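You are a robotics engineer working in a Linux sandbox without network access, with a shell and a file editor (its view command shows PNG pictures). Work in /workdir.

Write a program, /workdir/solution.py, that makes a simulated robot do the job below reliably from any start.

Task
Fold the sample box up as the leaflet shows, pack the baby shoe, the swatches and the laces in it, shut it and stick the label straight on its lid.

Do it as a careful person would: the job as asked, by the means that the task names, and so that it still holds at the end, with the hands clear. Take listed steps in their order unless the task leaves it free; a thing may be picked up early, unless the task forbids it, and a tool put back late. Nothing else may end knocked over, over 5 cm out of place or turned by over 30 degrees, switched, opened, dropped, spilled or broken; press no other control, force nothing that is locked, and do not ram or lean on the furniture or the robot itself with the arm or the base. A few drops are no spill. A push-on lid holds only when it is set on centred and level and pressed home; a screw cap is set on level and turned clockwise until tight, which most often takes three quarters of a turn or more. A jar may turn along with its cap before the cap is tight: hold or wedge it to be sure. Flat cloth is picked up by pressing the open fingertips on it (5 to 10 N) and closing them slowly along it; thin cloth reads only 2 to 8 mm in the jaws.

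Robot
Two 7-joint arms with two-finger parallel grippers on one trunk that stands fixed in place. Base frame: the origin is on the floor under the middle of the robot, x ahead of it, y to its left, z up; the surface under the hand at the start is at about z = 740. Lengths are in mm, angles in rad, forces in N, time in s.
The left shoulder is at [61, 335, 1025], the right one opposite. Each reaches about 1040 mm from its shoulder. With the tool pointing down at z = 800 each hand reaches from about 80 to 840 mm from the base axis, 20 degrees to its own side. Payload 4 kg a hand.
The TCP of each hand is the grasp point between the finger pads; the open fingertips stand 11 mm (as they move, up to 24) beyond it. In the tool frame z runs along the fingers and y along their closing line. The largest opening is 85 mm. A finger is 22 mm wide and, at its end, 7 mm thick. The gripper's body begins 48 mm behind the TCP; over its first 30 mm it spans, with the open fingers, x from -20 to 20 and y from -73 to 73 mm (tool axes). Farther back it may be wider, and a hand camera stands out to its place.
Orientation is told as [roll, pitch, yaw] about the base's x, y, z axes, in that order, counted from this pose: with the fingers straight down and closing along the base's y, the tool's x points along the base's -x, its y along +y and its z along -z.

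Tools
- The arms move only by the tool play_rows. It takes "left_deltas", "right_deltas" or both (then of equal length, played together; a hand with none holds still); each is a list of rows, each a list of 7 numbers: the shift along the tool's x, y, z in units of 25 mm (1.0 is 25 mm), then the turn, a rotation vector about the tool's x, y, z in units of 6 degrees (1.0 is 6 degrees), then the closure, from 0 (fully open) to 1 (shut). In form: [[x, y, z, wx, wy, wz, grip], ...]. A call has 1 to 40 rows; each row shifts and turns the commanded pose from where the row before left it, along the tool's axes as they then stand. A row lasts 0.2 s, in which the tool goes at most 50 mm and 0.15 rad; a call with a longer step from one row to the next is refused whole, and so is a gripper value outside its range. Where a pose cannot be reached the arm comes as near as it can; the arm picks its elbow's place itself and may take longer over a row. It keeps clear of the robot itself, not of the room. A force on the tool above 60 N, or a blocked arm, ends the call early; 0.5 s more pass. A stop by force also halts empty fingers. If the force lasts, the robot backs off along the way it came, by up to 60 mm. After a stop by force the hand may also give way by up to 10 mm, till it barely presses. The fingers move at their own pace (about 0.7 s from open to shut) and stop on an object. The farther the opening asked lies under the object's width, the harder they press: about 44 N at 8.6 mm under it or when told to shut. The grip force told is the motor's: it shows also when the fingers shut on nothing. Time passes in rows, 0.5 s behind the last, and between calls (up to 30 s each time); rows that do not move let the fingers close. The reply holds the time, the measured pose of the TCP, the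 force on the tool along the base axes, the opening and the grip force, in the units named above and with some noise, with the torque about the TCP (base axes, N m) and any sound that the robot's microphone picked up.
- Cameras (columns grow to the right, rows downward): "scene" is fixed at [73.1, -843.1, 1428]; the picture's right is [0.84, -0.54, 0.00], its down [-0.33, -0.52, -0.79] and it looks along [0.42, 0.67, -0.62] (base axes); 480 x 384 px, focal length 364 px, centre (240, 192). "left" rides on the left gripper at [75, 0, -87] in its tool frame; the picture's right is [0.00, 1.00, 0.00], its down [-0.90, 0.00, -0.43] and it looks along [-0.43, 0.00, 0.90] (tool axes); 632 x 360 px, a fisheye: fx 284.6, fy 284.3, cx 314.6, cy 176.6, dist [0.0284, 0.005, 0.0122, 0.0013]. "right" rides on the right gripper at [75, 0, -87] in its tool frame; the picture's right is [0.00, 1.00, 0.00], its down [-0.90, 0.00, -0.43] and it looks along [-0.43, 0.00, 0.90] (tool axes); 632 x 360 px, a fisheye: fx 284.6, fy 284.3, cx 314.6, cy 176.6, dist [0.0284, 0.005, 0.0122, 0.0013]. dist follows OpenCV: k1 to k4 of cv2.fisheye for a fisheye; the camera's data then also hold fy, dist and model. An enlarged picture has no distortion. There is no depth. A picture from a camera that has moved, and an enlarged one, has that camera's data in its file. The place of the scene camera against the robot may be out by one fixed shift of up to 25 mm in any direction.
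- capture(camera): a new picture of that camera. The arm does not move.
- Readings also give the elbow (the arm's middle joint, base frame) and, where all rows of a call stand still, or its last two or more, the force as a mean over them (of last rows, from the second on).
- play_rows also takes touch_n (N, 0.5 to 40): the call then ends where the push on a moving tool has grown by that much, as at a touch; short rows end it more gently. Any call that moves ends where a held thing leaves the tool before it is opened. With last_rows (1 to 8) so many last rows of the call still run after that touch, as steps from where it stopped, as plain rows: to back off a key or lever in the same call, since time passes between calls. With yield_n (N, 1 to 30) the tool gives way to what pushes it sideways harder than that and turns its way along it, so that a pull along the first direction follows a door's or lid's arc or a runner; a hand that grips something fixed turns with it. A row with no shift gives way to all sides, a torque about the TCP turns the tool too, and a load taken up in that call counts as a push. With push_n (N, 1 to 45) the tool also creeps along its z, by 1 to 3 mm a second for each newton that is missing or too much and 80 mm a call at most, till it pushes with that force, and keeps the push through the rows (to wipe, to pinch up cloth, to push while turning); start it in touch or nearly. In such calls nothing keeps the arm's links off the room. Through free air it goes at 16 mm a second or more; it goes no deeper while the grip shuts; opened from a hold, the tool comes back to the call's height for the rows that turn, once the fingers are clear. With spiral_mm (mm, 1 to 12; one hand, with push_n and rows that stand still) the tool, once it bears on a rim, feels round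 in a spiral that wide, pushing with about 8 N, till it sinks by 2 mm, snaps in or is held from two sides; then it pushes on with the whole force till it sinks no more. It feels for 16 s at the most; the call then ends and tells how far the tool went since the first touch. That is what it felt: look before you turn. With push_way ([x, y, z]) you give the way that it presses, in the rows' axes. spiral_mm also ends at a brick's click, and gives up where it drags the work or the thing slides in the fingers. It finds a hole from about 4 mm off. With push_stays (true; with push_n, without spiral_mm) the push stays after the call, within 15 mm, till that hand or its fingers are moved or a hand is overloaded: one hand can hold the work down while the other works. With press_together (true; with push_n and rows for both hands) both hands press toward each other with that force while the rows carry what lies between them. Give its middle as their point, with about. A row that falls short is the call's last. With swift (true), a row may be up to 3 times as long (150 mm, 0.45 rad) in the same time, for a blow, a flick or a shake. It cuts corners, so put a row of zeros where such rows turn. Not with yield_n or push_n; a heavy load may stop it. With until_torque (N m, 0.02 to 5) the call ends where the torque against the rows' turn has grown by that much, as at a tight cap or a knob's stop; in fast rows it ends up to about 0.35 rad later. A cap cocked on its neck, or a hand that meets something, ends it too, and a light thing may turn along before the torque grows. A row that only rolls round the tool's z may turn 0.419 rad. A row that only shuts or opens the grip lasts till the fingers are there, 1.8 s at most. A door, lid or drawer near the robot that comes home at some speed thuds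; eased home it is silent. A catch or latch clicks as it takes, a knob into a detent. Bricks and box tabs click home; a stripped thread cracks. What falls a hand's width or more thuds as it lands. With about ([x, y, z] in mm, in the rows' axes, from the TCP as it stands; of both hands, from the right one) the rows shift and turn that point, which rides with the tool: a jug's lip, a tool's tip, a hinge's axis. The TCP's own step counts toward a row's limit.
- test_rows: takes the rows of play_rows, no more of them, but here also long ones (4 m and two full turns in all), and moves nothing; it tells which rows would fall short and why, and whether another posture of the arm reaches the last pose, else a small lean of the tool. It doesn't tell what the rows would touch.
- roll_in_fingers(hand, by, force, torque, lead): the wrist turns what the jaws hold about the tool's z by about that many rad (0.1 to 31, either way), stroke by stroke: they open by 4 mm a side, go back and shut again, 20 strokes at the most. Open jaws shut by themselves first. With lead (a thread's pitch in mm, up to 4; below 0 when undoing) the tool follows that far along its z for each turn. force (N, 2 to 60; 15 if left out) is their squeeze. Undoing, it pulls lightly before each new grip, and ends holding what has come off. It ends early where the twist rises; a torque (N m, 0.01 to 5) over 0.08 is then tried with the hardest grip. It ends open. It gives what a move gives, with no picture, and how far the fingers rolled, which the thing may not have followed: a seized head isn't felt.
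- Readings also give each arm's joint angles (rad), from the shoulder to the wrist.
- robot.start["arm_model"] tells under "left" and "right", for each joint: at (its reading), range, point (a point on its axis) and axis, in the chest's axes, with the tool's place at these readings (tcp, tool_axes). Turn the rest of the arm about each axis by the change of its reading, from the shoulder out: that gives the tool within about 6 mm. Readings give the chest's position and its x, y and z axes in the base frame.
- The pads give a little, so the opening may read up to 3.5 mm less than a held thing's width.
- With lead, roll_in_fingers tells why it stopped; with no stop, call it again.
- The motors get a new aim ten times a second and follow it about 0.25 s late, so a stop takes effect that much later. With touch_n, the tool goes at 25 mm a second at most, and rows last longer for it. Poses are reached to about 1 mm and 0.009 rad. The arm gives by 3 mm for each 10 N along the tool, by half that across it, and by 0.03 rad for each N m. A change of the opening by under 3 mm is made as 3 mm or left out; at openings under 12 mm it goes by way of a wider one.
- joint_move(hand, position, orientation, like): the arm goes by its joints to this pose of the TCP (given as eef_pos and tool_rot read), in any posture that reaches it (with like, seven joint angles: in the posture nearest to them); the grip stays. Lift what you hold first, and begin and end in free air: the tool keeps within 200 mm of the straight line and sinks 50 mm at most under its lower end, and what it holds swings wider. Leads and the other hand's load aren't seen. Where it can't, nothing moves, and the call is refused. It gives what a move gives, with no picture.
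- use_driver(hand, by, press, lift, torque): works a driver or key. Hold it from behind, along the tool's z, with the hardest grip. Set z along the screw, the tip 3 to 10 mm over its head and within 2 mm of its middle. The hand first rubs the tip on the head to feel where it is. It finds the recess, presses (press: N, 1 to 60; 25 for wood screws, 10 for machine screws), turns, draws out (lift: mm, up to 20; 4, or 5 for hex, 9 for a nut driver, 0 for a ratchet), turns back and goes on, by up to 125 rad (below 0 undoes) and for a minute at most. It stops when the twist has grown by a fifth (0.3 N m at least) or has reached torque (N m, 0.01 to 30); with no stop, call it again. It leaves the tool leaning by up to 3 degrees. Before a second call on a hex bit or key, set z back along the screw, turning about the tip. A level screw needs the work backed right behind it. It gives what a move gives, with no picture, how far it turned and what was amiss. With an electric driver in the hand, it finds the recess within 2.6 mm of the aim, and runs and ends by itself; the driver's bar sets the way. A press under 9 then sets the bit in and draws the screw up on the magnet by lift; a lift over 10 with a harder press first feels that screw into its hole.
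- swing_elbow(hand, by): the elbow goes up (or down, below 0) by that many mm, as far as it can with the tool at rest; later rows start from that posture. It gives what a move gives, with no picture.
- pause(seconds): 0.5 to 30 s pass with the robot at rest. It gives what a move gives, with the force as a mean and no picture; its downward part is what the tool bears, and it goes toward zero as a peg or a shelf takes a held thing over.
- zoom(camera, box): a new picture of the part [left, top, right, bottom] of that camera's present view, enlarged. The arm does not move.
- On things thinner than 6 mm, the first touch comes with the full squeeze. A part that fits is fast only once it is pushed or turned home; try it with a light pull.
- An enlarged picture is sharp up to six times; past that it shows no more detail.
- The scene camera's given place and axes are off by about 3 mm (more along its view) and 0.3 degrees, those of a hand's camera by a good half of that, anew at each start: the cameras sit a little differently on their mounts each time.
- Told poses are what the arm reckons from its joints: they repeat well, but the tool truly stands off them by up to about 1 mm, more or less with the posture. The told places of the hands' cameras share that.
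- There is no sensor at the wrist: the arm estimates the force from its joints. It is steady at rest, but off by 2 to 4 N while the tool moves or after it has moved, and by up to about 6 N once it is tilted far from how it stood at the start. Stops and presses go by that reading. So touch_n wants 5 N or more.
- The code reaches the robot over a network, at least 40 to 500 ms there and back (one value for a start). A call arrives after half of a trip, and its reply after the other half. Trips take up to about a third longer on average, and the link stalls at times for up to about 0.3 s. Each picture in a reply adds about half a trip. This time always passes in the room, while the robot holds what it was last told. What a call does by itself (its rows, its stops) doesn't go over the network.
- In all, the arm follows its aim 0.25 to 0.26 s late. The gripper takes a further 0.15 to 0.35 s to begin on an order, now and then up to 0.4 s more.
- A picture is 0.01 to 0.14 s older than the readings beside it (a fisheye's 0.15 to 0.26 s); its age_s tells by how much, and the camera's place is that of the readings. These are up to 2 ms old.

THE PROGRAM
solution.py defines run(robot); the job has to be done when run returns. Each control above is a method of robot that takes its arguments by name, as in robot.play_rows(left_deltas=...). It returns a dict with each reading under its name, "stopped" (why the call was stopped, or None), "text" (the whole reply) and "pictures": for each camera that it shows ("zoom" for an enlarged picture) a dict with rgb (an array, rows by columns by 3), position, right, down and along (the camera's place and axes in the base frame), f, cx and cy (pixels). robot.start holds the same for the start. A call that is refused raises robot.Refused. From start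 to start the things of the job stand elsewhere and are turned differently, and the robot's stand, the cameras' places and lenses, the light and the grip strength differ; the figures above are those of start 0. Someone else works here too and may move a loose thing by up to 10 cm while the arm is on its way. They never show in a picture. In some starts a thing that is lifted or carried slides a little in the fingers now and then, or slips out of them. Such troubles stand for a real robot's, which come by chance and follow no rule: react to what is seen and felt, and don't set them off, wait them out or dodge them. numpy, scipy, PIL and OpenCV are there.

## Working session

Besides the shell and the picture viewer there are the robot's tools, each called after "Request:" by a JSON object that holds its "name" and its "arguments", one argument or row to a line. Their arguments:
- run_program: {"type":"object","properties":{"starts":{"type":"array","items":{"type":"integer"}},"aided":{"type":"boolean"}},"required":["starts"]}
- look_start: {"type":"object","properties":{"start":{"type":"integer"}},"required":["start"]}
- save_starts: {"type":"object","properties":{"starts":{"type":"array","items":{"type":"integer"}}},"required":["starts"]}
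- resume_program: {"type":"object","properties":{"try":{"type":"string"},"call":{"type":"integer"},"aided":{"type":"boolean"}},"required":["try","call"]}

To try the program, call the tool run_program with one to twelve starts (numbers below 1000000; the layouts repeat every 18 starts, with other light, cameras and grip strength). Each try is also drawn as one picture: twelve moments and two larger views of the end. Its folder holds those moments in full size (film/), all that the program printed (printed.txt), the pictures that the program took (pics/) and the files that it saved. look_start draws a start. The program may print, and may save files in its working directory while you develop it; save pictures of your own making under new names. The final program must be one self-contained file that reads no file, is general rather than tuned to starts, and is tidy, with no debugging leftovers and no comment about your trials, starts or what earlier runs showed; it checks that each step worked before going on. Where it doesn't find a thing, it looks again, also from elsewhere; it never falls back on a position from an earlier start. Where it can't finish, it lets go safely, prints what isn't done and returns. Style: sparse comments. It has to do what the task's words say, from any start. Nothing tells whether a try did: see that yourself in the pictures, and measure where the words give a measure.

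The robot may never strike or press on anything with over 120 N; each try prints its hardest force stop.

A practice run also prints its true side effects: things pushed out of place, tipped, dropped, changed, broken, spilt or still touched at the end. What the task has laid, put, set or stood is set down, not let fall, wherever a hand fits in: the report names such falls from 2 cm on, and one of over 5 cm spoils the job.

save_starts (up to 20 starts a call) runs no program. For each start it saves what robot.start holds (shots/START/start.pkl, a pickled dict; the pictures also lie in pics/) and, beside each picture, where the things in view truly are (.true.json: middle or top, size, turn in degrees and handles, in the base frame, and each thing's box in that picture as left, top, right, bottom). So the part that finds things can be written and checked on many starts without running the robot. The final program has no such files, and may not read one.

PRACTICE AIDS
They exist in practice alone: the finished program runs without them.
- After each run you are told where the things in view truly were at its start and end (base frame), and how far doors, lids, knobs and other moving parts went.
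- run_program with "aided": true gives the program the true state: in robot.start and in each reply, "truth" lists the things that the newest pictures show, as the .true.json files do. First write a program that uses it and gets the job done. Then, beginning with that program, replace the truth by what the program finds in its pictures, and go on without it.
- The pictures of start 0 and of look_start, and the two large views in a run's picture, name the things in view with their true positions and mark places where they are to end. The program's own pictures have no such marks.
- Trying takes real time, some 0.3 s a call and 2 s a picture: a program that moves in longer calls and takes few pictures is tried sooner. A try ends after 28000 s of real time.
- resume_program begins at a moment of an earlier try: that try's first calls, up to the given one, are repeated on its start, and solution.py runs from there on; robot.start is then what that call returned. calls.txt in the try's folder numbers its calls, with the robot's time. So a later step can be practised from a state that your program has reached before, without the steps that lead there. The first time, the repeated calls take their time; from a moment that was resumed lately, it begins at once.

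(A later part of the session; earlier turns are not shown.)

Request:
{"name": "run_program", "arguments": {
  "starts": [180,181,182,184,185,186,187,192,183,190,191,194],
  "aided": true
}}

```text
start 180: the program ran to its end; ended at 547 s after 265 calls; force stops 0; side effects: none; picture: runs/048_start180/film.png
truly, at the start (base frame, mm): sample box middle [514.0, -91.0, 741.0], turned -85.0 degrees; baby shoe middle [385.0, -427.0, 762.0], turned -132.0 degrees; sample box inside top [518.0, -90.0, 743.0], turned -85.0 degrees; swatches middle [559.0, -394.0, 748.0], turned 166.0 degrees; laces middle [342.0, 80.0, 749.0], turned 142.0 degrees; label middle [548.0, 233.0, 815.0], turned -120.0 degrees; sample box left wall top middle [498.0, 74.0, 741.0], turned to 0.0 degrees (shut 90.0, open 0.0); sample box left inner wall middle [495.0, 110.0, 741.0], turned to 0.0 degrees (shut 90.0, open 0.0); sample box left outer wall middle [502.0, 36.0, 741.0], turned to 0.0 degrees (shut 90.0, open 0.0); label feeder middle [580.0, 214.0, 777.0], turned -120.0 degrees; sample box left back ear middle [599.0, 37.0, 741.0], turned to 0.0 degrees (shut 90.0, open 0.0); leaflet middle [759.0, -466.0, 873.0], turned -90.0 degrees; sample box left front ear middle [406.0, 18.0, 741.0], turned to -0.0 degrees (shut 90.0, open 0.0); football boot middle [483.0, -558.0, 775.0], turned 90.0 degrees; sample box left lid wing middle [698.0, 35.0, 741.0], turned to 0.0 degrees (shut 90.0, open 0.0); sample box back wall middle [612.0, -81.0, 741.0], turned to -0.0 degrees (shut 90.0, open 0.0)
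truly, at the end (base frame, mm): label middle [393.0, -157.0, 809.0], turned -104.0 degrees; sample box right wall top middle [374.0, -225.0, 810.0], turned to 88.7 degrees (shut 90.0, open 0.0); label feeder middle [580.0, 214.0, 777.0], turned -120.0 degrees; sample box right outer wall middle [374.0, -229.0, 776.0], turned to 89.6 degrees (shut 90.0, open 0.0); sample box right lid wing middle [377.0, -213.0, 782.0], turned to 100.8 degrees (shut 90.0, open 0.0); sample box back wall middle [454.0, -149.0, 776.0], turned to 91.1 degrees (shut 90.0, open 0.0); sample box lid middle [392.0, -137.0, 807.0], turned to 91.1 degrees (shut 90.0, open 0.0); football boot middle [483.0, -558.0, 775.0], turned 90.0 degrees; leaflet middle [759.0, -466.0, 873.0], turned -90.0 degrees; sample box front wall middle [329.0, -124.0, 775.0], turned to 89.3 degrees (shut 90.0, open 0.0); sample box left wall top middle [410.0, -48.0, 810.0], turned to 88.1 degrees (shut 90.0, open 0.0); sample box left lid wing middle [407.0, -62.0, 782.0], turned to 103.1 degrees (shut 90.0, open 0.0); sample box left inner wall middle [409.0, -52.0, 776.0], turned to 91.3 degrees (shut 90.0, open 0.0); sample box left outer wall middle [410.0, -45.0, 776.0], turned to 89.6 degrees (shut 90.0, open 0.0)
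truly, parts that move: sample box left wall top turns from 90 (shut) to 0 (open) degrees: 0 at the start, 0 to 89.5 on the way, 88.1 at the end; sample box left inner wall turns from 90 (shut) to 0 (open) degrees: 0 at the start, 0 to 136 on the way, 91.3 at the end; sample box left outer wall turns from 90 (shut) to 0 (open) degrees: 0 at the start, -0.1 to 90.4 on the way, 89.6 at the end; sample box left back ear turns from 90 (shut) to 0 (open) degrees: 0 at the start, -0.5 to 172 on the way, 89.6 at the end; sample box left front ear turns from 90 (shut) to 0 (open) degrees: -0 at the start, -0 to 172 on the way, 89.6 at the end; sample box left lid wing turns from 90 (shut) to 0 (open) degrees: 0 at the start, -1.5 to 172 on the way, 103.1 at the end; sample box back wall turns from 90 (shut) to 0 (open) degrees: -0 at the start, -0.6 to 134.5 on the way, 91.1 at the end; sample box right inner wall turns from 90 (shut) to 0 (open) degrees: 0 at the start, 0 to 130.4 on the way, 90.6 at the end

start 181: the program ran to its end; ended at 588 s after 264 calls; force stops 0; side effects: none; picture: runs/048_start181/film.png
truly, at the start (base frame, mm): sample box middle [467.0, 71.0, 741.0], turned -92.0 degrees; baby shoe middle [435.0, -240.0, 762.0], turned 10.0 degrees; sample box inside top [471.0, 71.0, 743.0], turned -92.0 degrees; swatches middle [554.0, -245.0, 748.0], turned -8.0 degrees; laces middle [346.0, 261.0, 749.0], turned 169.0 degrees; label middle [607.0, 314.0, 815.0], turned -95.0 degrees; sample box left wall top middle [473.0, 235.0, 741.0], turned to 0.0 degrees (shut 90.0, open 0.0); sample box left inner wall middle [474.0, 272.0, 741.0], turned to 0.0 degrees (shut 90.0, open 0.0); sample box left outer wall middle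 [472.0, 198.0, 741.0], turned to 0.0 degrees (shut 90.0, open 0.0); sample box left back ear middle [568.0, 186.0, 741.0], turned to 0.0 degrees (shut 90.0, open 0.0); label feeder middle [644.0, 311.0, 777.0], turned -95.0 degrees; sample box left front ear middle [375.0, 193.0, 741.0], turned to -0.0 degrees (shut 90.0, open 0.0); sample box back wall middle [565.0, 67.0, 741.0], turned to -0.0 degrees (shut 90.0, open 0.0); sample box left lid wing middle [666.0, 171.0, 741.0], turned to 0.0 degrees (shut 90.0, open 0.0); sample box front wall middle [369.0, 74.0, 741.0], turned to 0.0 degrees (shut 90.0, open 0.0); sample box right inner wall middle [459.0, -131.0, 741.0], turned to 0.0 degrees (shut 90.0, open 0.0)
truly, at the end (base frame, mm): label middle [508.0, 16.0, 809.0], turned -92.0 degrees; football boot middle [483.0, -408.0, 775.0], turned 90.0 degrees; label feeder middle [644.0, 311.0, 777.0], turned -95.0 degrees; sample box left wall top middle [505.0, 125.0, 810.0], turned to 87.3 degrees (shut 90.0, open 0.0); sample box left outer wall middle [505.0, 128.0, 776.0], turned to 89.6 degrees (shut 90.0, open 0.0); sample box left inner wall middle [505.0, 121.0, 776.0], turned to 92.1 degrees (shut 90.0, open 0.0); sample box left lid wing middle [505.0, 111.0, 782.0], turned to 103.1 degrees (shut 90.0, open 0.0); leaflet middle [780.0, -317.0, 873.0], turned -89.0 degrees; sample box right wall top middle [507.0, -55.0, 810.0], turned to 87.1 degrees (shut 90.0, open 0.0); sample box right outer wall middle [507.0, -59.0, 776.0], turned to 89.6 degrees (shut 90.0, open 0.0); sample box right inner wall middle [507.0, -52.0, 776.0], turned to 92.3 degrees (shut 90.0, open 0.0); sample box lid middle [506.0, 35.0, 807.0], turned to 91.1 degrees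 (shut 90.0, open 0.0); sample box right lid wing middle [507.0, -42.0, 782.0], turned to 101.2 degrees (shut 90.0, open 0.0); sample box back wall middle [569.0, 35.0, 776.0], turned to 91.0 degrees (shut 90.0, open 0.0); sample box front wall middle [441.0, 34.0, 775.0], turned to 89.3 degrees (shut 90.0, open 0.0)
truly, parts that move: sample box left wall top turns from 90 (shut) to 0 (open) degrees: 0 at the start, 0 to 88.9 on the way, 87.3 at the end; sample box left inner wall turns from 90 (shut) to 0 (open) degrees: 0 at the start, 0 to 133.2 on the way, 92.1 at the end; sample box left outer wall turns from 90 (shut) to 0 (open) degrees: 0 at the start, 0 to 90.4 on the way, 89.6 at the end; sample box left back ear turns from 90 (shut) to 0 (open) degrees: 0 at the start, -0.2 to 172 on the way, 89.6 at the end; sample box left front ear turns from 90 (shut) to 0 (open) degrees: -0 at the start, -1.2 to 172 on the way, 89.6 at the end; sample box back wall turns from 90 (shut) to 0 (open) degrees: -0 at the start, -0.7 to 134.3 on the way, 91 at the end; sample box left lid wing turns from 90 (shut) to 0 (open) degrees: 0 at the start, -1.5 to 172 on the way, 103.1 at the end; sample box front wall turns from 90 (shut) to 0 (open) degrees: 0 at the start, 0 to 141.4 on the way, 89.3 at the end

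start 182: the program ran to its end; ended at 693 s after 346 calls; force stops 0; side effects: none; picture: runs/048_start182/film.png
truly, at the start (base frame, mm): sample box middle [400.0, 37.0, 741.0], turned -74.0 degrees; baby shoe middle [383.0, -278.0, 762.0], turned -141.0 degrees; sample box inside top [404.0, 38.0, 743.0], turned -74.0 degrees; swatches middle [563.0, -266.0, 748.0], turned -74.0 degrees; laces middle [315.0, 320.0, 749.0], turned -136.0 degrees; label middle [537.0, 310.0, 815.0], turned -63.0 degrees; sample box right wall top middle [445.0, -122.0, 741.0], turned to 0.0 degrees (shut 90.0, open 0.0); sample box right outer wall middle [435.0, -86.0, 741.0], turned to 0.0 degrees (shut 90.0, open 0.0); sample box right inner wall middle [455.0, -157.0, 741.0], turned to 0.0 degrees (shut 90.0, open 0.0); sample box right back ear middle [525.0, -51.0, 741.0], turned to 0.0 degrees (shut 90.0, open 0.0); sample box right front ear middle [339.0, -104.0, 741.0], turned to -0.0 degrees (shut 90.0, open 0.0); label feeder middle [569.0, 327.0, 777.0], turned -63.0 degrees; sample box left back ear middle [460.0, 177.0, 741.0], turned to 0.0 degrees (shut 90.0, open 0.0); sample box left lid wing middle [558.0, 193.0, 741.0], turned to 0.0 degrees (shut 90.0, open 0.0); sample box back wall middle [494.0, 64.0, 741.0], turned to -0.0 degrees (shut 90.0, open 0.0); sample box front wall middle [306.0, 10.0, 741.0], turned to 0.0 degrees (shut 90.0, open 0.0)
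truly, at the end (base frame, mm): label middle [492.0, 1.0, 809.0], turned -94.0 degrees; label feeder middle [569.0, 327.0, 777.0], turned -63.0 degrees; football boot middle [433.0, -458.0, 775.0], turned 90.0 degrees; leaflet middle [739.0, -375.0, 873.0], turned -90.0 degrees; sample box left wall top middle [490.0, 113.0, 810.0], turned to 87.5 degrees (shut 90.0, open 0.0); sample box left outer wall middle [490.0, 117.0, 776.0], turned to 89.6 degrees (shut 90.0, open 0.0); sample box left inner wall middle [490.0, 110.0, 776.0], turned to 91.9 degrees (shut 90.0, open 0.0); sample box left lid wing middle [490.0, 99.0, 782.0], turned to 103.1 degrees (shut 90.0, open 0.0); sample box right wall top middle [488.0, -67.0, 810.0], turned to 82.6 degrees (shut 90.0, open 0.0); sample box right outer wall middle [488.0, -70.0, 776.0], turned to 89.6 degrees (shut 90.0, open 0.0); sample box right inner wall middle [488.0, -63.0, 777.0], turned to 96.7 degrees (shut 90.0, open 0.0); sample box lid middle [489.0, 23.0, 807.0], turned to 91.1 degrees (shut 90.0, open 0.0); sample box back wall middle [552.0, 23.0, 776.0], turned to 91.0 degrees (shut 90.0, open 0.0); sample box front wall middle [424.0, 24.0, 775.0], turned to 89.3 degrees (shut 90.0, open 0.0); shoe jack middle [475.0, -699.0, 793.0], turned 180.0 degrees
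truly, parts that move: sample box right wall top turns from 90 (shut) to 0 (open) degrees: 0 at the start, -0.3 to 87.7 on the way, 82.6 at the end; sample box right outer wall turns from 90 (shut) to 0 (open) degrees: 0 at the start, -1.9 to 90.4 on the way, 89.6 at the end; sample box right inner wall turns from 90 (shut) to 0 (open) degrees: 0 at the start, 0 to 133 on the way, 96.7 at the end; sample box right back ear turns from 90 (shut) to 0 (open) degrees: 0 at the start, -0.1 to 172 on the way, 89.6 at the end; sample box right front ear turns from 90 (shut) to 0 (open) degrees: -0 at the start, -9.9 to 166.2 on the way, 89.6 at the end; sample box left back ear turns from 90 (shut) to 0 (open) degrees: 0 at the start, -0.1 to 172 on the way, 89.6 at the end; sample box left lid wing turns from 90 (shut) to 0 (open) degrees: 0 at the start, -1.5 to 172 on the way, 103.1 at the end; sample box back wall turns from 90 (shut) to 0 (open) degrees: -0 at the start, -0.8 to 134.2 on the way, 91 at the end

start 184: the program ran to its end; ended at 602 s after 271 calls; force stops 0; side effects: none; picture: runs/048_start184/film.png
truly, at the start (base frame, mm): sample box middle [404.0, -1.0, 741.0], turned -58.0 degrees; baby shoe middle [358.0, -312.0, 762.0], turned -43.0 degrees; sample box inside top [407.0, 1.0, 743.0], turned -58.0 degrees; swatches middle [500.0, -304.0, 748.0], turned -75.0 degrees; laces middle [352.0, 358.0, 749.0], turned 72.0 degrees; label middle [502.0, 319.0, 815.0], turned -71.0 degrees; sample box right inner wall middle [510.0, -172.0, 741.0], turned to 0.0 degrees (shut 90.0, open 0.0); sample box right wall top middle [491.0, -141.0, 741.0], turned to 0.0 degrees (shut 90.0, open 0.0); sample box left lid wing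 middle [513.0, 193.0, 741.0], turned to 0.0 degrees (shut 90.0, open 0.0); sample box right outer wall middle [471.0, -109.0, 741.0], turned to 0.0 degrees (shut 90.0, open 0.0); sample box right front ear middle [384.0, -153.0, 741.0], turned to -0.0 degrees (shut 90.0, open 0.0); label feeder middle [537.0, 331.0, 777.0], turned -71.0 degrees; sample box left back ear middle [424.0, 151.0, 741.0], turned to 0.0 degrees (shut 90.0, open 0.0); sample box lid middle [569.0, 102.0, 741.0], turned to -0.0 degrees (shut 90.0, open 0.0); sample box back wall middle [488.0, 51.0, 741.0], turned to -0.0 degrees (shut 90.0, open 0.0); sample box tuck flap middle [648.0, 150.0, 741.0], turned to -0.0 degrees (shut 90.0, open 0.0)
truly, at the end (base frame, mm): label middle [480.0, -41.0, 809.0], turned -93.0 degrees; label feeder middle [537.0, 331.0, 777.0], turned -71.0 degrees; football boot middle [433.0, -458.0, 775.0], turned 90.0 degrees; leaflet middle [734.0, -361.0, 873.0], turned -92.0 degrees; sample box right wall top middle [475.0, -108.0, 810.0], turned to 89.9 degrees (shut 90.0, open 0.0); sample box right outer wall middle [475.0, -112.0, 776.0], turned to 89.6 degrees (shut 90.0, open 0.0); sample box right inner wall middle [475.0, -105.0, 776.0], turned to 89.5 degrees (shut 90.0, open 0.0); sample box right lid wing middle [476.0, -95.0, 782.0], turned to 101.9 degrees (shut 90.0, open 0.0); sample box left wall top middle [477.0, 72.0, 810.0], turned to 89.3 degrees (shut 90.0, open 0.0); sample box left outer wall middle [477.0, 75.0, 776.0], turned to 89.6 degrees (shut 90.0, open 0.0); sample box left inner wall middle [477.0, 68.0, 776.0], turned to 90.1 degrees (shut 90.0, open 0.0); sample box left lid wing middle [477.0, 58.0, 782.0], turned to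 103.2 degrees (shut 90.0, open 0.0); sample box lid middle [477.0, -18.0, 807.0], turned to 91.1 degrees (shut 90.0, open 0.0); sample box back wall middle [540.0, -19.0, 776.0], turned to 91.0 degrees (shut 90.0, open 0.0); sample box front wall middle [412.0, -18.0, 775.0], turned to 89.3 degrees (shut 90.0, open 0.0); shoe jack middle [475.0, -699.0, 793.0], turned -180.0 degrees
truly, parts that move: sample box right inner wall turns from 90 (shut) to 0 (open) degrees: 0 at the start, 0 to 134.8 on the way, 89.5 at the end; sample box right wall top turns from 90 (shut) to 0 (open) degrees: 0 at the start, -0.2 to 91.3 on the way, 89.9 at the end; sample box left lid wing turns from 90 (shut) to 0 (open) degrees: 0 at the start, -1.5 to 172 on the way, 103.2 at the end; sample box right outer wall turns from 90 (shut) to 0 (open) degrees: 0 at the start, -1.9 to 90.4 on the way, 89.6 at the end; sample box right front ear turns from 90 (shut) to 0 (open) degrees: -0 at the start, -11.1 to 166.8 on the way, 89.6 at the end; sample box left back ear turns from 90 (shut) to 0 (open) degrees: 0 at the start, 0 to 172 on the way, 89.6 at the end; sample box lid turns from 90 (shut) to 0 (open) degrees: -0 at the start, -47.3 to 91.1 on the way, 91.1 at the end; sample box back wall turns from 90 (shut) to 0 (open) degrees: -0 at the start, -0.7 to 131.7 on the way, 91 at the end

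start 185: the program ran to its end; ended at 379 s after 183 calls; force stops 1, the hardest at 60 N; side effects: none; picture: runs/048_start185/film.png
truly, at the start (base frame, mm): sample box middle [510.0, 13.0, 741.0], turned -109.0 degrees; baby shoe middle [479.0, -330.0, 762.0], turned 98.0 degrees; sample box inside top [514.0, 12.0, 743.0], turned -109.0 degrees; swatches middle [622.0, -310.0, 748.0], turned -54.0 degrees; laces middle [457.0, 311.0, 749.0], turned 53.0 degrees; label middle [546.0, 346.0, 815.0], turned -74.0 degrees; sample box left front ear middle [458.0, 157.0, 741.0], turned to -0.0 degrees (shut 90.0, open 0.0); sample box right wall top middle [456.0, -143.0, 741.0], turned to 0.0 degrees (shut 90.0, open 0.0); sample box right inner wall middle [444.0, -177.0, 741.0], turned to 0.0 degrees (shut 90.0, open 0.0); sample box right outer wall middle [468.0, -107.0, 741.0], turned to 0.0 degrees (shut 90.0, open 0.0); sample box front wall middle [418.0, 45.0, 741.0], turned to 0.0 degrees (shut 90.0, open 0.0); sample box left outer wall middle [552.0, 133.0, 741.0], turned to 0.0 degrees (shut 90.0, open 0.0); sample box right front ear middle [380.0, -67.0, 741.0], turned to -0.0 degrees (shut 90.0, open 0.0); sample box left wall top middle [565.0, 169.0, 741.0], turned to 0.0 degrees (shut 90.0, open 0.0); sample box left inner wall middle [577.0, 203.0, 741.0], turned to 0.0 degrees (shut 90.0, open 0.0); sample box right back ear middle [562.0, -131.0, 741.0], turned to 0.0 degrees (shut 90.0, open 0.0)
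truly, at the end (base frame, mm): sample box middle [507.0, -12.0, 741.0], turned -90.0 degrees; baby shoe middle [537.0, -11.0, 765.0], turned -179.0 degrees; sample box inside top [511.0, -12.0, 743.0], turned -90.0 degrees; swatches middle [478.0, -10.0, 751.0], turned 1.0 degrees; laces middle [464.0, 386.0, 749.0], turned 50.0 degrees; label middle [546.0, 346.0, 815.0], turned -74.0 degrees; sample box right lid wing middle [599.0, -120.0, 867.0], turned to -2.1 degrees (shut 90.0, open 0.0); sample box right wall top middle [507.0, -102.0, 810.0], turned to 89.8 degrees (shut 90.0, open 0.0); label feeder middle [581.0, 356.0, 777.0], turned -74.0 degrees; sample box right outer wall middle [507.0, -105.0, 776.0], turned to 89.6 degrees (shut 90.0, open 0.0); sample box right front ear middle [471.0, -102.0, 775.0], turned to 89.6 degrees (shut 90.0, open 0.0); sample box right inner wall middle [507.0, -98.0, 776.0], turned to 89.6 degrees (shut 90.0, open 0.0); sample box right back ear middle [542.0, -102.0, 775.0], turned to 89.6 degrees (shut 90.0, open 0.0); sample box lid middle [598.0, -12.0, 866.0], turned to -23.7 degrees (shut 90.0, open 0.0); football boot middle [583.0, -458.0, 775.0], turned 90.0 degrees; sample box tuck flap middle [636.0, -12.0, 951.0], turned to 0.2 degrees (shut 90.0, open 0.0)
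truly, parts that move: sample box left front ear turns from 90 (shut) to 0 (open) degrees: -0 at the start, -0 to 171.4 on the way, 89.8 at the end; sample box right wall top turns from 90 (shut) to 0 (open) degrees: 0 at the start, -0.3 to 91.6 on the way, 89.8 at the end; sample box right inner wall turns from 90 (shut) to 0 (open) degrees: 0 at the start, 0 to 131.6 on the way, 89.6 at the end; sample box right outer wall turns from 90 (shut) to 0 (open) degrees: 0 at the start, -1.9 to 90.4 on the way, 89.6 at the end; sample box front wall turns from 90 (shut) to 0 (open) degrees: 0 at the start, 0 to 142.2 on the way, 89.3 at the end; sample box left outer wall turns from 90 (shut) to 0 (open) degrees: 0 at the start, -0.1 to 90.4 on the way, 89.6 at the end; sample box right front ear turns from 90 (shut) to 0 (open) degrees: -0 at the start, -12.2 to 169.9 on the way, 89.6 at the end; sample box left wall top turns from 90 (shut) to 0 (open) degrees: 0 at the start, 0 to 90.4 on the way, 89.3 at the end
Stopped: stopped in row 2 (left hand): the force on the tool passed its limit at 60 N (the readings are from after the stop); the commanded pose is now the measured one. Not done: packing the laces, shutting the box, labelling it.

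start 186: the program ran to its end; ended at 562 s after 269 calls; force stops 0; side effects: none; picture: runs/048_start186/film.png
truly, at the start (base frame, mm): sample box middle [490.0, -50.0, 741.0], turned -69.0 degrees; baby shoe middle [459.0, -343.0, 762.0], turned 76.0 degrees; sample box inside top [493.0, -48.0, 743.0], turned -69.0 degrees; swatches middle [715.0, -308.0, 748.0], turned 154.0 degrees; laces middle [569.0, 400.0, 749.0], turned 6.0 degrees; label middle [738.0, 259.0, 815.0], turned -95.0 degrees; sample box left back ear middle [537.0, 96.0, 741.0], turned to 0.0 degrees (shut 90.0, open 0.0); sample box left inner wall middle [417.0, 138.0, 741.0], turned to 0.0 degrees (shut 90.0, open 0.0); sample box right front ear middle [443.0, -195.0, 741.0], turned to -0.0 degrees (shut 90.0, open 0.0); sample box left wall top middle [430.0, 104.0, 741.0], turned to 0.0 degrees (shut 90.0, open 0.0); sample box right inner wall middle [563.0, -238.0, 741.0], turned to 0.0 degrees (shut 90.0, open 0.0); sample box right wall top middle [550.0, -203.0, 741.0], turned to 0.0 degrees (shut 90.0, open 0.0); sample box right outer wall middle [536.0, -168.0, 741.0], turned to 0.0 degrees (shut 90.0, open 0.0); sample box left outer wall middle [443.0, 69.0, 741.0], turned to 0.0 degrees (shut 90.0, open 0.0); sample box left lid wing middle [633.0, 121.0, 741.0], turned to 0.0 degrees (shut 90.0, open 0.0); sample box front wall middle [399.0, -85.0, 741.0], turned to 0.0 degrees (shut 90.0, open 0.0)
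truly, at the end (base frame, mm): label middle [473.0, 7.0, 809.0], turned -92.0 degrees; football boot middle [583.0, -458.0, 775.0], turned 90.0 degrees; sample box left wall top middle [467.0, 118.0, 810.0], turned to 89.3 degrees (shut 90.0, open 0.0); sample box left outer wall middle [467.0, 121.0, 776.0], turned to 89.6 degrees (shut 90.0, open 0.0); sample box left inner wall middle [467.0, 114.0, 776.0], turned to 90.1 degrees (shut 90.0, open 0.0); sample box right wall top middle [469.0, -62.0, 810.0], turned to 89.3 degrees (shut 90.0, open 0.0); sample box right outer wall middle [469.0, -66.0, 776.0], turned to 89.6 degrees (shut 90.0, open 0.0); sample box right inner wall middle [469.0, -59.0, 776.0], turned to 90.1 degrees (shut 90.0, open 0.0); label feeder middle [775.0, 256.0, 777.0], turned -95.0 degrees; sample box right lid wing middle [469.0, -49.0, 782.0], turned to 101.1 degrees (shut 90.0, open 0.0); sample box lid middle [469.0, 28.0, 807.0], turned to 91.1 degrees (shut 90.0, open 0.0); sample box back wall middle [532.0, 28.0, 776.0], turned to 91.0 degrees (shut 90.0, open 0.0); sample box front wall middle [404.0, 27.0, 775.0], turned to 89.4 degrees (shut 90.0, open 0.0); leaflet middle [894.0, -372.0, 873.0], turned -91.0 degrees; shoe jack middle [625.0, -699.0, 793.0], turned 180.0 degrees
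truly, parts that move: sample box left back ear turns from 90 (shut) to 0 (open) degrees: 0 at the start, 0 to 172 on the way, 89.6 at the end; sample box left inner wall turns from 90 (shut) to 0 (open) degrees: 0 at the start, 0 to 135.5 on the way, 90.1 at the end; sample box right front ear turns from 90 (shut) to 0 (open) degrees: -0 at the start, -13.1 to 167.7 on the way, 89.6 at the end; sample box left wall top turns from 90 (shut) to 0 (open) degrees: 0 at the start, 0 to 90.9 on the way, 89.3 at the end; sample box right inner wall turns from 90 (shut) to 0 (open) degrees: 0 at the start, 0 to 135.4 on the way, 90.1 at the end; sample box right wall top turns from 90 (shut) to 0 (open) degrees: 0 at the start, 0 to 91.1 on the way, 89.3 at the end; sample box right outer wall turns from 90 (shut) to 0 (open) degrees: 0 at the start, -2 to 90.4 on the way, 89.6 at the end; sample box left outer wall turns from 90 (shut) to 0 (open) degrees: 0 at the start, -0.1 to 90.4 on the way, 89.6 at the end

start 187: the program ran to its end; ended at 692 s after 284 calls; force stops 0; side effects: none; picture: runs/048_start187/film.png
truly, at the start (base frame, mm): sample box middle [369.0, -43.0, 741.0], turned -75.0 degrees; baby shoe middle [396.0, -361.0, 762.0], turned -121.0 degrees; sample box inside top [372.0, -42.0, 743.0], turned -75.0 degrees; swatches middle [576.0, -399.0, 748.0], turned -3.0 degrees; laces middle [376.0, 272.0, 749.0], turned 129.0 degrees; label middle [565.0, 297.0, 815.0], turned -123.0 degrees; sample box right inner wall middle [420.0, -238.0, 741.0], turned to 0.0 degrees (shut 90.0, open 0.0); sample box right wall top middle [410.0, -202.0, 741.0], turned to 0.0 degrees (shut 90.0, open 0.0); sample box right back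 ear middle [492.0, -133.0, 741.0], turned to 0.0 degrees (shut 90.0, open 0.0); sample box right outer wall middle [401.0, -166.0, 741.0], turned to 0.0 degrees (shut 90.0, open 0.0); leaflet middle [739.0, -425.0, 873.0], turned -90.0 degrees; sample box left back ear middle [432.0, 97.0, 741.0], turned to 0.0 degrees (shut 90.0, open 0.0); sample box right lid wing middle [585.0, -97.0, 741.0], turned to 0.0 degrees (shut 90.0, open 0.0); sample box left inner wall middle [318.0, 152.0, 741.0], turned to 0.0 degrees (shut 90.0, open 0.0); sample box left wall top middle [327.0, 117.0, 741.0], turned to 0.0 degrees (shut 90.0, open 0.0); football boot middle [433.0, -508.0, 775.0], turned 90.0 degrees
truly, at the end (base frame, mm): label middle [470.0, -78.0, 809.0], turned -97.0 degrees; label feeder middle [596.0, 277.0, 777.0], turned -123.0 degrees; sample box right wall top middle [463.0, -148.0, 810.0], turned to 85.5 degrees (shut 90.0, open 0.0); football boot middle [433.0, -508.0, 775.0], turned 90.0 degrees; sample box right outer wall middle [463.0, -151.0, 776.0], turned to 89.6 degrees (shut 90.0, open 0.0); leaflet middle [739.0, -425.0, 873.0], turned -90.0 degrees; sample box right lid wing middle [464.0, -135.0, 782.0], turned to 101.9 degrees (shut 90.0, open 0.0); sample box lid middle [470.0, -58.0, 807.0], turned to 91.1 degrees (shut 90.0, open 0.0); sample box back wall middle [533.0, -62.0, 776.0], turned to 91.0 degrees (shut 90.0, open 0.0); sample box left wall top middle [476.0, 32.0, 810.0], turned to 86.5 degrees (shut 90.0, open 0.0); sample box front wall middle [405.0, -53.0, 775.0], turned to 89.4 degrees (shut 90.0, open 0.0); sample box left outer wall middle [476.0, 35.0, 776.0], turned to 89.6 degrees (shut 90.0, open 0.0); sample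 box left inner wall middle [475.0, 28.0, 776.0], turned to 92.8 degrees (shut 90.0, open 0.0); sample box left lid wing middle [475.0, 18.0, 782.0], turned to 103.2 degrees (shut 90.0, open 0.0); light switch rocker middle [834.0, 500.0, 1193.0], turned to 7.0 degrees (shut -7.0, open 7.0); shoe jack middle [475.0, -749.0, 793.0], turned 180.0 degrees
truly, parts that move: sample box right inner wall turns from 90 (shut) to 0 (open) degrees: 0 at the start, 0 to 133.6 on the way, 93.8 at the end; sample box right wall top turns from 90 (shut) to 0 (open) degrees: 0 at the start, -0.4 to 89.3 on the way, 85.5 at the end; sample box right back ear turns from 90 (shut) to 0 (open) degrees: 0 at the start, 0 to 172 on the way, 89.6 at the end; sample box right outer wall turns from 90 (shut) to 0 (open) degrees: 0 at the start, -1.8 to 90.5 on the way, 89.6 at the end; sample box left back ear turns from 90 (shut) to 0 (open) degrees: 0 at the start, 0 to 172 on the way, 89.6 at the end; sample box right lid wing turns from 90 (shut) to 0 (open) degrees: 0 at the start, -1.5 to 172 on the way, 101.9 at the end; sample box left inner wall turns from 90 (shut) to 0 (open) degrees: 0 at the start, 0 to 135.6 on the way, 92.8 at the end; sample box left wall top turns from 90 (shut) to 0 (open) degrees: 0 at the start, 0 to 88.2 on the way, 86.5 at the end

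start 192: the program ran to its end; ended at 546 s after 266 calls; force stops 0; side effects: none; picture: runs/048_start192/film.png
truly, at the start (base frame, mm): sample box middle [532.0, 60.0, 741.0], turned -81.0 degrees; baby shoe middle [626.0, -255.0, 762.0], turned -10.0 degrees; sample box inside top [536.0, 61.0, 743.0], turned -81.0 degrees; swatches middle [333.0, -173.0, 748.0], turned 163.0 degrees; laces middle [340.0, 398.0, 749.0], turned -23.0 degrees; label middle [623.0, 323.0, 815.0], turned -94.0 degrees; sample box right wall top middle [559.0, -103.0, 741.0], turned to 0.0 degrees (shut 90.0, open 0.0); sample box right inner wall middle [565.0, -139.0, 741.0], turned to 0.0 degrees (shut 90.0, open 0.0); sample box right outer wall middle [553.0, -66.0, 741.0], turned to 0.0 degrees (shut 90.0, open 0.0); sample box right front ear middle [456.0, -73.0, 741.0], turned to -0.0 degrees (shut 90.0, open 0.0); sample box right back ear middle [647.0, -42.0, 741.0], turned to 0.0 degrees (shut 90.0, open 0.0); sample box left inner wall middle [500.0, 259.0, 741.0], turned to 0.0 degrees (shut 90.0, open 0.0); sample box left wall top middle [506.0, 223.0, 741.0], turned to 0.0 degrees (shut 90.0, open 0.0); sample box left outer wall middle [512.0, 186.0, 741.0], turned to 0.0 degrees (shut 90.0, open 0.0); sample box front wall middle [436.0, 44.0, 741.0], turned to 0.0 degrees (shut 90.0, open 0.0); sample box left front ear middle [418.0, 162.0, 741.0], turned to -0.0 degrees (shut 90.0, open 0.0)
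truly, at the end (base frame, mm): label middle [421.0, 31.0, 809.0], turned -94.0 degrees; football boot middle [483.0, -408.0, 775.0], turned 90.0 degrees; label feeder middle [660.0, 321.0, 777.0], turned -94.0 degrees; sample box left wall top middle [417.0, 142.0, 810.0], turned to 84.5 degrees (shut 90.0, open 0.0); sample box left outer wall middle [417.0, 146.0, 776.0], turned to 89.6 degrees (shut 90.0, open 0.0); sample box left inner wall middle [417.0, 138.0, 777.0], turned to 94.9 degrees (shut 90.0, open 0.0); sample box left lid wing middle [418.0, 128.0, 782.0], turned to 103.1 degrees (shut 90.0, open 0.0); leaflet middle [789.0, -325.0, 873.0], turned -90.0 degrees; sample box lid middle [416.0, 52.0, 807.0], turned to 91.1 degrees (shut 90.0, open 0.0); sample box right wall top middle [413.0, -38.0, 810.0], turned to 88.8 degrees (shut 90.0, open 0.0); sample box back wall middle [479.0, 51.0, 776.0], turned to 91.0 degrees (shut 90.0, open 0.0); shoe jack middle [525.0, -649.0, 793.0], turned -180.0 degrees; sample box right outer wall middle [413.0, -41.0, 776.0], turned to 89.6 degrees (shut 90.0, open 0.0); sample box right inner wall middle [413.0, -34.0, 776.0], turned to 90.6 degrees (shut 90.0, open 0.0); sample box front wall middle [351.0, 54.0, 775.0], turned to 89.4 degrees (shut 90.0, open 0.0)
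truly, parts that move: sample box right wall top turns from 90 (shut) to 0 (open) degrees: 0 at the start, -0.2 to 91.4 on the way, 88.8 at the end; sample box right inner wall turns from 90 (shut) to 0 (open) degrees: 0 at the start, 0 to 130 on the way, 90.6 at the end; sample box right outer wall turns from 90 (shut) to 0 (open) degrees: 0 at the start, -1.6 to 90.4 on the way, 89.6 at the end; sample box right front ear turns from 90 (shut) to 0 (open) degrees: -0 at the start, -9.9 to 167.9 on the way, 89.6 at the end; sample box right back ear turns from 90 (shut) to 0 (open) degrees: 0 at the start, 0 to 172 on the way, 89.6 at the end; sample box left inner wall turns from 90 (shut) to 0 (open) degrees: 0 at the start, 0 to 137.4 on the way, 94.9 at the end; sample box left wall top turns from 90 (shut) to 0 (open) degrees: 0 at the start, 0 to 88.9 on the way, 84.5 at the end; sample box left outer wall turns from 90 (shut) to 0 (open) degrees: 0 at the start, -0.1 to 90.4 on the way, 89.6 at the end

start 183: the program ran to its end; ended at 396 s after 204 calls; force stops 0; side effects: sample box is still touched; picture: runs/048_start183/film.png
truly, at the start (base frame, mm): sample box middle [384.0, -5.0, 741.0], turned -86.0 degrees; baby shoe middle [252.0, -309.0, 762.0], turned 159.0 degrees; sample box inside top [388.0, -5.0, 743.0], turned -86.0 degrees; swatches middle [540.0, -271.0, 748.0], turned 115.0 degrees; laces middle [423.0, 364.0, 749.0], turned 156.0 degrees; label middle [555.0, 222.0, 815.0], turned -67.0 degrees; label feeder middle [589.0, 236.0, 777.0], turned -67.0 degrees; sample box left back ear middle [474.0, 120.0, 741.0], turned to 0.0 degrees (shut 90.0, open 0.0); sample box left inner wall middle [372.0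, 196.0, 741.0], turned to 0.0 degrees (shut 90.0, open 0.0); sample box left lid wing middle [573.0, 114.0, 741.0], turned to 0.0 degrees (shut 90.0, open 0.0); sample box left wall top middle [374.0, 160.0, 741.0], turned to 0.0 degrees (shut 90.0, open 0.0); sample box left outer wall middle [377.0, 122.0, 741.0], turned to 0.0 degrees (shut 90.0, open 0.0); sample box right inner wall middle [397.0, -206.0, 741.0], turned to 0.0 degrees (shut 90.0, open 0.0); sample box right wall top middle [395.0, -169.0, 741.0], turned to 0.0 degrees (shut 90.0, open 0.0); sample box right back ear middle [488.0, -117.0, 741.0], turned to 0.0 degrees (shut 90.0, open 0.0); sample box right outer wall middle [392.0, -132.0, 741.0], turned to 0.0 degrees (shut 90.0, open 0.0)
truly, at the end (base frame, mm): sample box middle [267.0, 73.0, 741.0], turned -133.0 degrees; baby shoe middle [285.0, 43.0, 765.0], turned 142.0 degrees; sample box inside top [270.0, 70.0, 743.0], turned -133.0 degrees; swatches middle [575.0, -201.0, 748.0], turned 119.0 degrees; laces middle [423.0, 364.0, 749.0], turned 156.0 degrees; label middle [555.0, 222.0, 815.0], turned -67.0 degrees; sample box left lid wing middle [400.0, 95.0, 870.0], turned to -1.3 degrees (shut 90.0, open 0.0); sample box tuck flap middle [346.0, -1.0, 958.0], turned to 1.4 degrees (shut 90.0, open 0.0); sample box left wall top middle [328.0, 139.0, 810.0], turned to 88.5 degrees (shut 90.0, open 0.0); sample box right lid wing middle [253.0, -62.0, 870.0], turned to 0.4 degrees (shut 90.0, open 0.0); sample box left outer wall middle [331.0, 141.0, 776.0], turned to 89.6 degrees (shut 90.0, open 0.0); label feeder middle [589.0, 236.0, 777.0], turned -67.0 degrees; sample box left inner wall middle [326.0, 136.0, 776.0],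 turned to 90.9 degrees (shut 90.0, open 0.0); sample box lid middle [327.0, 17.0, 869.0], turned to -17.6 degrees (shut 90.0, open 0.0); sample box back wall middle [313.0, 29.0, 776.0], turned to 90.6 degrees (shut 90.0, open 0.0); sample box right wall top middle [205.0, 7.0, 810.0], turned to 86.3 degrees (shut 90.0, open 0.0)
truly, parts that move: sample box left back ear turns from 90 (shut) to 0 (open) degrees: 0 at the start, -0.2 to 172 on the way, 89.6 at the end; sample box left inner wall turns from 90 (shut) to 0 (open) degrees: 0 at the start, 0 to 135.4 on the way, 90.9 at the end; sample box left lid wing turns from 90 (shut) to 0 (open) degrees: 0 at the start, -1.4 to 0.6 on the way, -1.3 at the end; sample box left wall top turns from 90 (shut) to 0 (open) degrees: 0 at the start, 0 to 89.8 on the way, 88.5 at the end; sample box left outer wall turns from 90 (shut) to 0 (open) degrees: 0 at the start, -0.1 to 90.4 on the way, 89.6 at the end; sample box right inner wall turns from 90 (shut) to 0 (open) degrees: 0 at the start, 0 to 132.7 on the way, 93 at the end; sample box right wall top turns from 90 (shut) to 0 (open) degrees: 0 at the start, -0.5 to 89.3 on the way, 86.3 at the end; sample box right back ear turns from 90 (shut) to 0 (open) degrees: 0 at the start, 0 to 172 on the way, 89.6 at the end
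Stopped: the box does not look as it should. Not done: packing the swatches, packing the laces, shutting the box, labelling it.

start 190: the program ran to its end; ended at 305 s after 159 calls; force stops 0; side effects: none; picture: runs/048_start190/film.png
truly, at the start (base frame, mm): sample box middle [495.0, 68.0, 741.0], turned -116.0 degrees; baby shoe middle [697.0, -179.0, 762.0], turned 101.0 degrees; sample box inside top [498.0, 67.0, 743.0], turned -116.0 degrees; swatches middle [521.0, -162.0, 748.0], turned 102.0 degrees; laces middle [463.0, 332.0, 749.0], turned -10.0 degrees; label middle [657.0, 386.0, 815.0], turned -115.0 degrees; sample box left front ear middle [459.0, 217.0, 741.0], turned to -0.0 degrees (shut 90.0, open 0.0); sample box left wall top middle [567.0, 217.0, 741.0], turned to 0.0 degrees (shut 90.0, open 0.0); sample box left inner wall middle [582.0, 250.0, 741.0], turned to 0.0 degrees (shut 90.0, open 0.0); sample box left outer wall middle [550.0, 183.0, 741.0], turned to 0.0 degrees (shut 90.0, open 0.0); sample box front wall middle [407.0, 111.0, 741.0], turned to 0.0 degrees (shut 90.0, open 0.0); label feeder middle [690.0, 370.0, 777.0], turned -115.0 degrees; sample box left back ear middle [634.0, 133.0, 741.0], turned to 0.0 degrees (shut 90.0, open 0.0); sample box right inner wall middle [407.0, -113.0, 741.0], turned to 0.0 degrees (shut 90.0, open 0.0); sample box right wall top middle [423.0, -80.0, 741.0], turned to 0.0 degrees (shut 90.0, open 0.0); sample box right outer wall middle [439.0, -46.0, 741.0], turned to 0.0 degrees (shut 90.0, open 0.0)
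truly, at the end (base frame, mm): sample box middle [415.0, 235.0, 741.0], turned -134.0 degrees; baby shoe middle [708.0, -99.0, 762.0], turned 51.0 degrees; sample box inside top [418.0, 232.0, 743.0], turned -134.0 degrees; swatches middle [521.0, -162.0, 748.0], turned 102.0 degrees; laces middle [460.0, 349.0, 749.0], turned -28.0 degrees; label middle [657.0, 386.0, 815.0], turned -115.0 degrees; sample box left lid wing middle [549.0, 256.0, 870.0], turned to -1.4 degrees (shut 90.0, open 0.0); sample box left wall top middle [478.0, 301.0, 810.0], turned to 89.1 degrees (shut 90.0, open 0.0); sample box left outer wall middle [480.0, 303.0, 776.0], turned to 89.6 degrees (shut 90.0, open 0.0); sample box tuck flap middle [494.0, 161.0, 958.0], turned to 0.6 degrees (shut 90.0, open 0.0); sample box left inner wall middle [475.0, 298.0, 776.0], turned to 90.2 degrees (shut 90.0, open 0.0); sample box left front ear middle [452.0, 325.0, 774.0], turned to 89.6 degrees (shut 90.0, open 0.0); sample box lid middle [474.0, 179.0, 869.0], turned to -17.2 degrees (shut 90.0, open 0.0); label feeder middle [690.0, 370.0, 777.0], turned -115.0 degrees; sample box right lid wing middle [400.0, 101.0, 870.0], turned to 1.3 degrees (shut 90.0, open 0.0); sample box back wall middle [462.0, 191.0, 776.0], turned to 90.4 degrees (shut 90.0, open 0.0)
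truly, parts that move: sample box left front ear turns from 90 (shut) to 0 (open) degrees: -0 at the start, -0 to 172 on the way, 89.6 at the end; sample box left wall top turns from 90 (shut) to 0 (open) degrees: 0 at the start, 0 to 90.4 on the way, 89.1 at the end; sample box left inner wall turns from 90 (shut) to 0 (open) degrees: 0 at the start, 0 to 134.9 on the way, 90.2 at the end; sample box left outer wall turns from 90 (shut) to 0 (open) degrees: 0 at the start, -0.1 to 90.4 on the way, 89.6 at the end; sample box front wall turns from 90 (shut) to 0 (open) degrees: 0 at the start, 0 to 141.5 on the way, 89.3 at the end; sample box left back ear turns from 90 (shut) to 0 (open) degrees: 0 at the start, 0 to 172 on the way, 89.6 at the end; sample box right inner wall turns from 90 (shut) to 0 (open) degrees: 0 at the start, 0 to 134.1 on the way, 90.9 at the end; sample box right wall top turns from 90 (shut) to 0 (open) degrees: 0 at the start, 0 to 91.7 on the way, 88.5 at the end
Stopped: the box does not look as it should. Not done: packing the baby shoe, packing the swatches, packing the laces, shutting the box, labelling it.

start 191: the program ran to its end; ended at 677 s after 265 calls; force stops 0; side effects: none; picture: runs/048_start191/film.png
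truly, at the start (base frame, mm): sample box middle [408.0, -93.0, 741.0], turned -79.0 degrees; baby shoe middle [317.0, -336.0, 762.0], turned -110.0 degrees; sample box inside top [412.0, -92.0, 743.0], turned -79.0 degrees; swatches middle [517.0, -373.0, 748.0], turned -156.0 degrees; laces middle [287.0, 176.0, 749.0], turned -23.0 degrees; label middle [417.0, 296.0, 815.0], turned -69.0 degrees; sample box right inner wall middle [446.0, -291.0, 741.0], turned to 0.0 degrees (shut 90.0, open 0.0); sample box right wall top middle [439.0, -255.0, 741.0], turned to 0.0 degrees (shut 90.0, open 0.0); sample box right back ear middle [525.0, -192.0, 741.0], turned to 0.0 degrees (shut 90.0, open 0.0); sample box right outer wall middle [432.0, -218.0, 741.0], turned to 0.0 degrees (shut 90.0, open 0.0); leaflet middle [720.0, -412.0, 873.0], turned -91.0 degrees; sample box right lid wing middle [620.0, -162.0, 741.0], turned to 0.0 degrees (shut 90.0, open 0.0); sample box right front ear middle [335.0, -228.0, 741.0], turned to -0.0 degrees (shut 90.0, open 0.0); sample box back wall middle [504.0, -75.0, 741.0], turned to -0.0 degrees (shut 90.0, open 0.0); sample box left back ear middle [481.0, 42.0, 741.0], turned to 0.0 degrees (shut 90.0, open 0.0); sample box left wall top middle [377.0, 69.0, 741.0], turned to 0.0 degrees (shut 90.0, open 0.0)
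truly, at the end (base frame, mm): label middle [480.0, -56.0, 809.0], turned -91.0 degrees; label feeder middle [452.0, 320.0, 777.0], turned -72.0 degrees; leaflet middle [720.0, -412.0, 873.0], turned -91.0 degrees; sample box right wall top middle [477.0, -126.0, 810.0], turned to 85.2 degrees (shut 90.0, open 0.0); football boot middle [433.0, -508.0, 775.0], turned 90.0 degrees; sample box right outer wall middle [477.0, -129.0, 776.0], turned to 89.6 degrees (shut 90.0, open 0.0); sample box right inner wall middle [477.0, -122.0, 777.0], turned to 94.2 degrees (shut 90.0, open 0.0); sample box right lid wing middle [477.0, -112.0, 782.0], turned to 101.8 degrees (shut 90.0, open 0.0); sample box left wall top middle [471.0, 55.0, 810.0], turned to 90.3 degrees (shut 90.0, open 0.0); sample box lid middle [475.0, -35.0, 807.0], turned to 91.1 degrees (shut 90.0, open 0.0); sample box left outer wall middle [471.0, 58.0, 776.0], turned to 89.6 degrees (shut 90.0, open 0.0); sample box left inner wall middle [472.0, 51.0, 776.0], turned to 89.1 degrees (shut 90.0, open 0.0); sample box left lid wing middle [472.0, 41.0, 782.0], turned to 103.2 degrees (shut 90.0, open 0.0); sample box back wall middle [538.0, -33.0, 776.0], turned to 91.0 degrees (shut 90.0, open 0.0); sample box tuck flap middle [413.0, -37.0, 774.0], turned to 88.5 degrees (shut 90.0, open 0.0); sample box front wall middle [410.0, -38.0, 775.0], turned to 89.3 degrees (shut 90.0, open 0.0)
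truly, parts that move: sample box right inner wall turns from 90 (shut) to 0 (open) degrees: 0 at the start, 0 to 134.6 on the way, 94.2 at the end; sample box right wall top turns from 90 (shut) to 0 (open) degrees: 0 at the start, -0.4 to 90.4 on the way, 85.2 at the end; sample box right back ear turns from 90 (shut) to 0 (open) degrees: 0 at the start, 0 to 172 on the way, 89.6 at the end; sample box right outer wall turns from 90 (shut) to 0 (open) degrees: 0 at the start, -1.9 to 90.4 on the way, 89.6 at the end; sample box right lid wing turns from 90 (shut) to 0 (open) degrees: 0 at the start, -2.7 to 172 on the way, 101.8 at the end; sample box right front ear turns from 90 (shut) to 0 (open) degrees: -0 at the start, -11.9 to 167.6 on the way, 89.6 at the end; sample box back wall turns from 90 (shut) to 0 (open) degrees: -0 at the start, -0.9 to 128.9 on the way, 91 at the end; sample box left back ear turns from 90 (shut) to 0 (open) degrees: 0 at the start, 0 to 172 on the way, 89.6 at the end

start 194: the program ran to its end; ended at 650 s after 264 calls; force stops 0; side effects: none; picture: runs/048_start194/film.png
truly, at the start (base frame, mm): sample box middle [499.0, 30.0, 741.0], turned -87.0 degrees; baby shoe middle [430.0, -272.0, 762.0], turned 92.0 degrees; sample box inside top [503.0, 31.0, 743.0], turned -87.0 degrees; swatches middle [657.0, -300.0, 748.0], turned 6.0 degrees; laces middle [415.0, 345.0, 749.0], turned -164.0 degrees; label middle [535.0, 403.0, 815.0], turned -80.0 degrees; sample box left inner wall middle [487.0, 232.0, 741.0], turned to 0.0 degrees (shut 90.0, open 0.0); label feeder middle [572.0, 410.0, 777.0], turned -80.0 degrees; sample box left wall top middle [489.0, 195.0, 741.0], turned to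 0.0 degrees (shut 90.0, open 0.0); sample box right inner wall middle [511.0, -171.0, 741.0], turned to 0.0 degrees (shut 90.0, open 0.0); sample box right wall top middle [509.0, -134.0, 741.0], turned to 0.0 degrees (shut 90.0, open 0.0); sample box left outer wall middle [491.0, 158.0, 741.0], turned to 0.0 degrees (shut 90.0, open 0.0); sample box right outer wall middle [506.0, -97.0, 741.0], turned to 0.0 degrees (shut 90.0, open 0.0); sample box left front ear middle [395.0, 143.0, 741.0], turned to -0.0 degrees (shut 90.0, open 0.0); sample box right front ear middle [409.0, -94.0, 741.0], turned to -0.0 degrees (shut 90.0, open 0.0); sample box right back ear middle [602.0, -82.0, 741.0], turned to 0.0 degrees (shut 90.0, open 0.0)
truly, at the end (base frame, mm): label middle [504.0, 15.0, 809.0], turned -92.0 degrees; label feeder middle [572.0, 410.0, 777.0], turned -80.0 degrees; football boot middle [533.0, -408.0, 775.0], turned 90.0 degrees; sample box left wall top middle [497.0, 125.0, 810.0], turned to 88.7 degrees (shut 90.0, open 0.0); sample box left outer wall middle [497.0, 129.0, 776.0], turned to 89.6 degrees (shut 90.0, open 0.0); sample box left inner wall middle [497.0, 122.0, 776.0], turned to 90.7 degrees (shut 90.0, open 0.0); sample box left lid wing middle [497.0, 111.0, 782.0], turned to 103.2 degrees (shut 90.0, open 0.0); sample box right wall top middle [499.0, -55.0, 810.0], turned to 85.2 degrees (shut 90.0, open 0.0); sample box right outer wall middle [499.0, -58.0, 776.0], turned to 89.6 degrees (shut 90.0, open 0.0); sample box right inner wall middle [499.0, -51.0, 777.0], turned to 94.2 degrees (shut 90.0, open 0.0); sample box lid middle [498.0, 35.0, 807.0], turned to 91.1 degrees (shut 90.0, open 0.0); leaflet middle [839.0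, -325.0, 873.0], turned -90.0 degrees; shoe jack middle [575.0, -649.0, 793.0], turned 180.0 degrees; sample box back wall middle [561.0, 36.0, 776.0], turned to 91.0 degrees (shut 90.0, open 0.0); sample box front wall middle [433.0, 34.0, 775.0], turned to 89.4 degrees (shut 90.0, open 0.0)
truly, parts that move: sample box left inner wall turns from 90 (shut) to 0 (open) degrees: 0 at the start, 0 to 136 on the way, 90.7 at the end; sample box left wall top turns from 90 (shut) to 0 (open) degrees: 0 at the start, 0 to 89.9 on the way, 88.7 at the end; sample box right inner wall turns from 90 (shut) to 0 (open) degrees: 0 at the start, 0 to 133.4 on the way, 94.2 at the end; sample box right wall top turns from 90 (shut) to 0 (open) degrees: 0 at the start, 0 to 86.7 on the way, 85.2 at the end; sample box left outer wall turns from 90 (shut) to 0 (open) degrees: 0 at the start, -0.1 to 90.4 on the way, 89.6 at the end; sample box right outer wall turns from 90 (shut) to 0 (open) degrees: 0 at the start, -1.8 to 90.4 on the way, 89.6 at the end; sample box left front ear turns from 90 (shut) to 0 (open) degrees: -0 at the start, -0 to 170.9 on the way, 89.6 at the end; sample box right front ear turns from 90 (shut) to 0 (open) degrees: -0 at the start, -8.9 to 168.2 on the way, 89.6 at the end
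```

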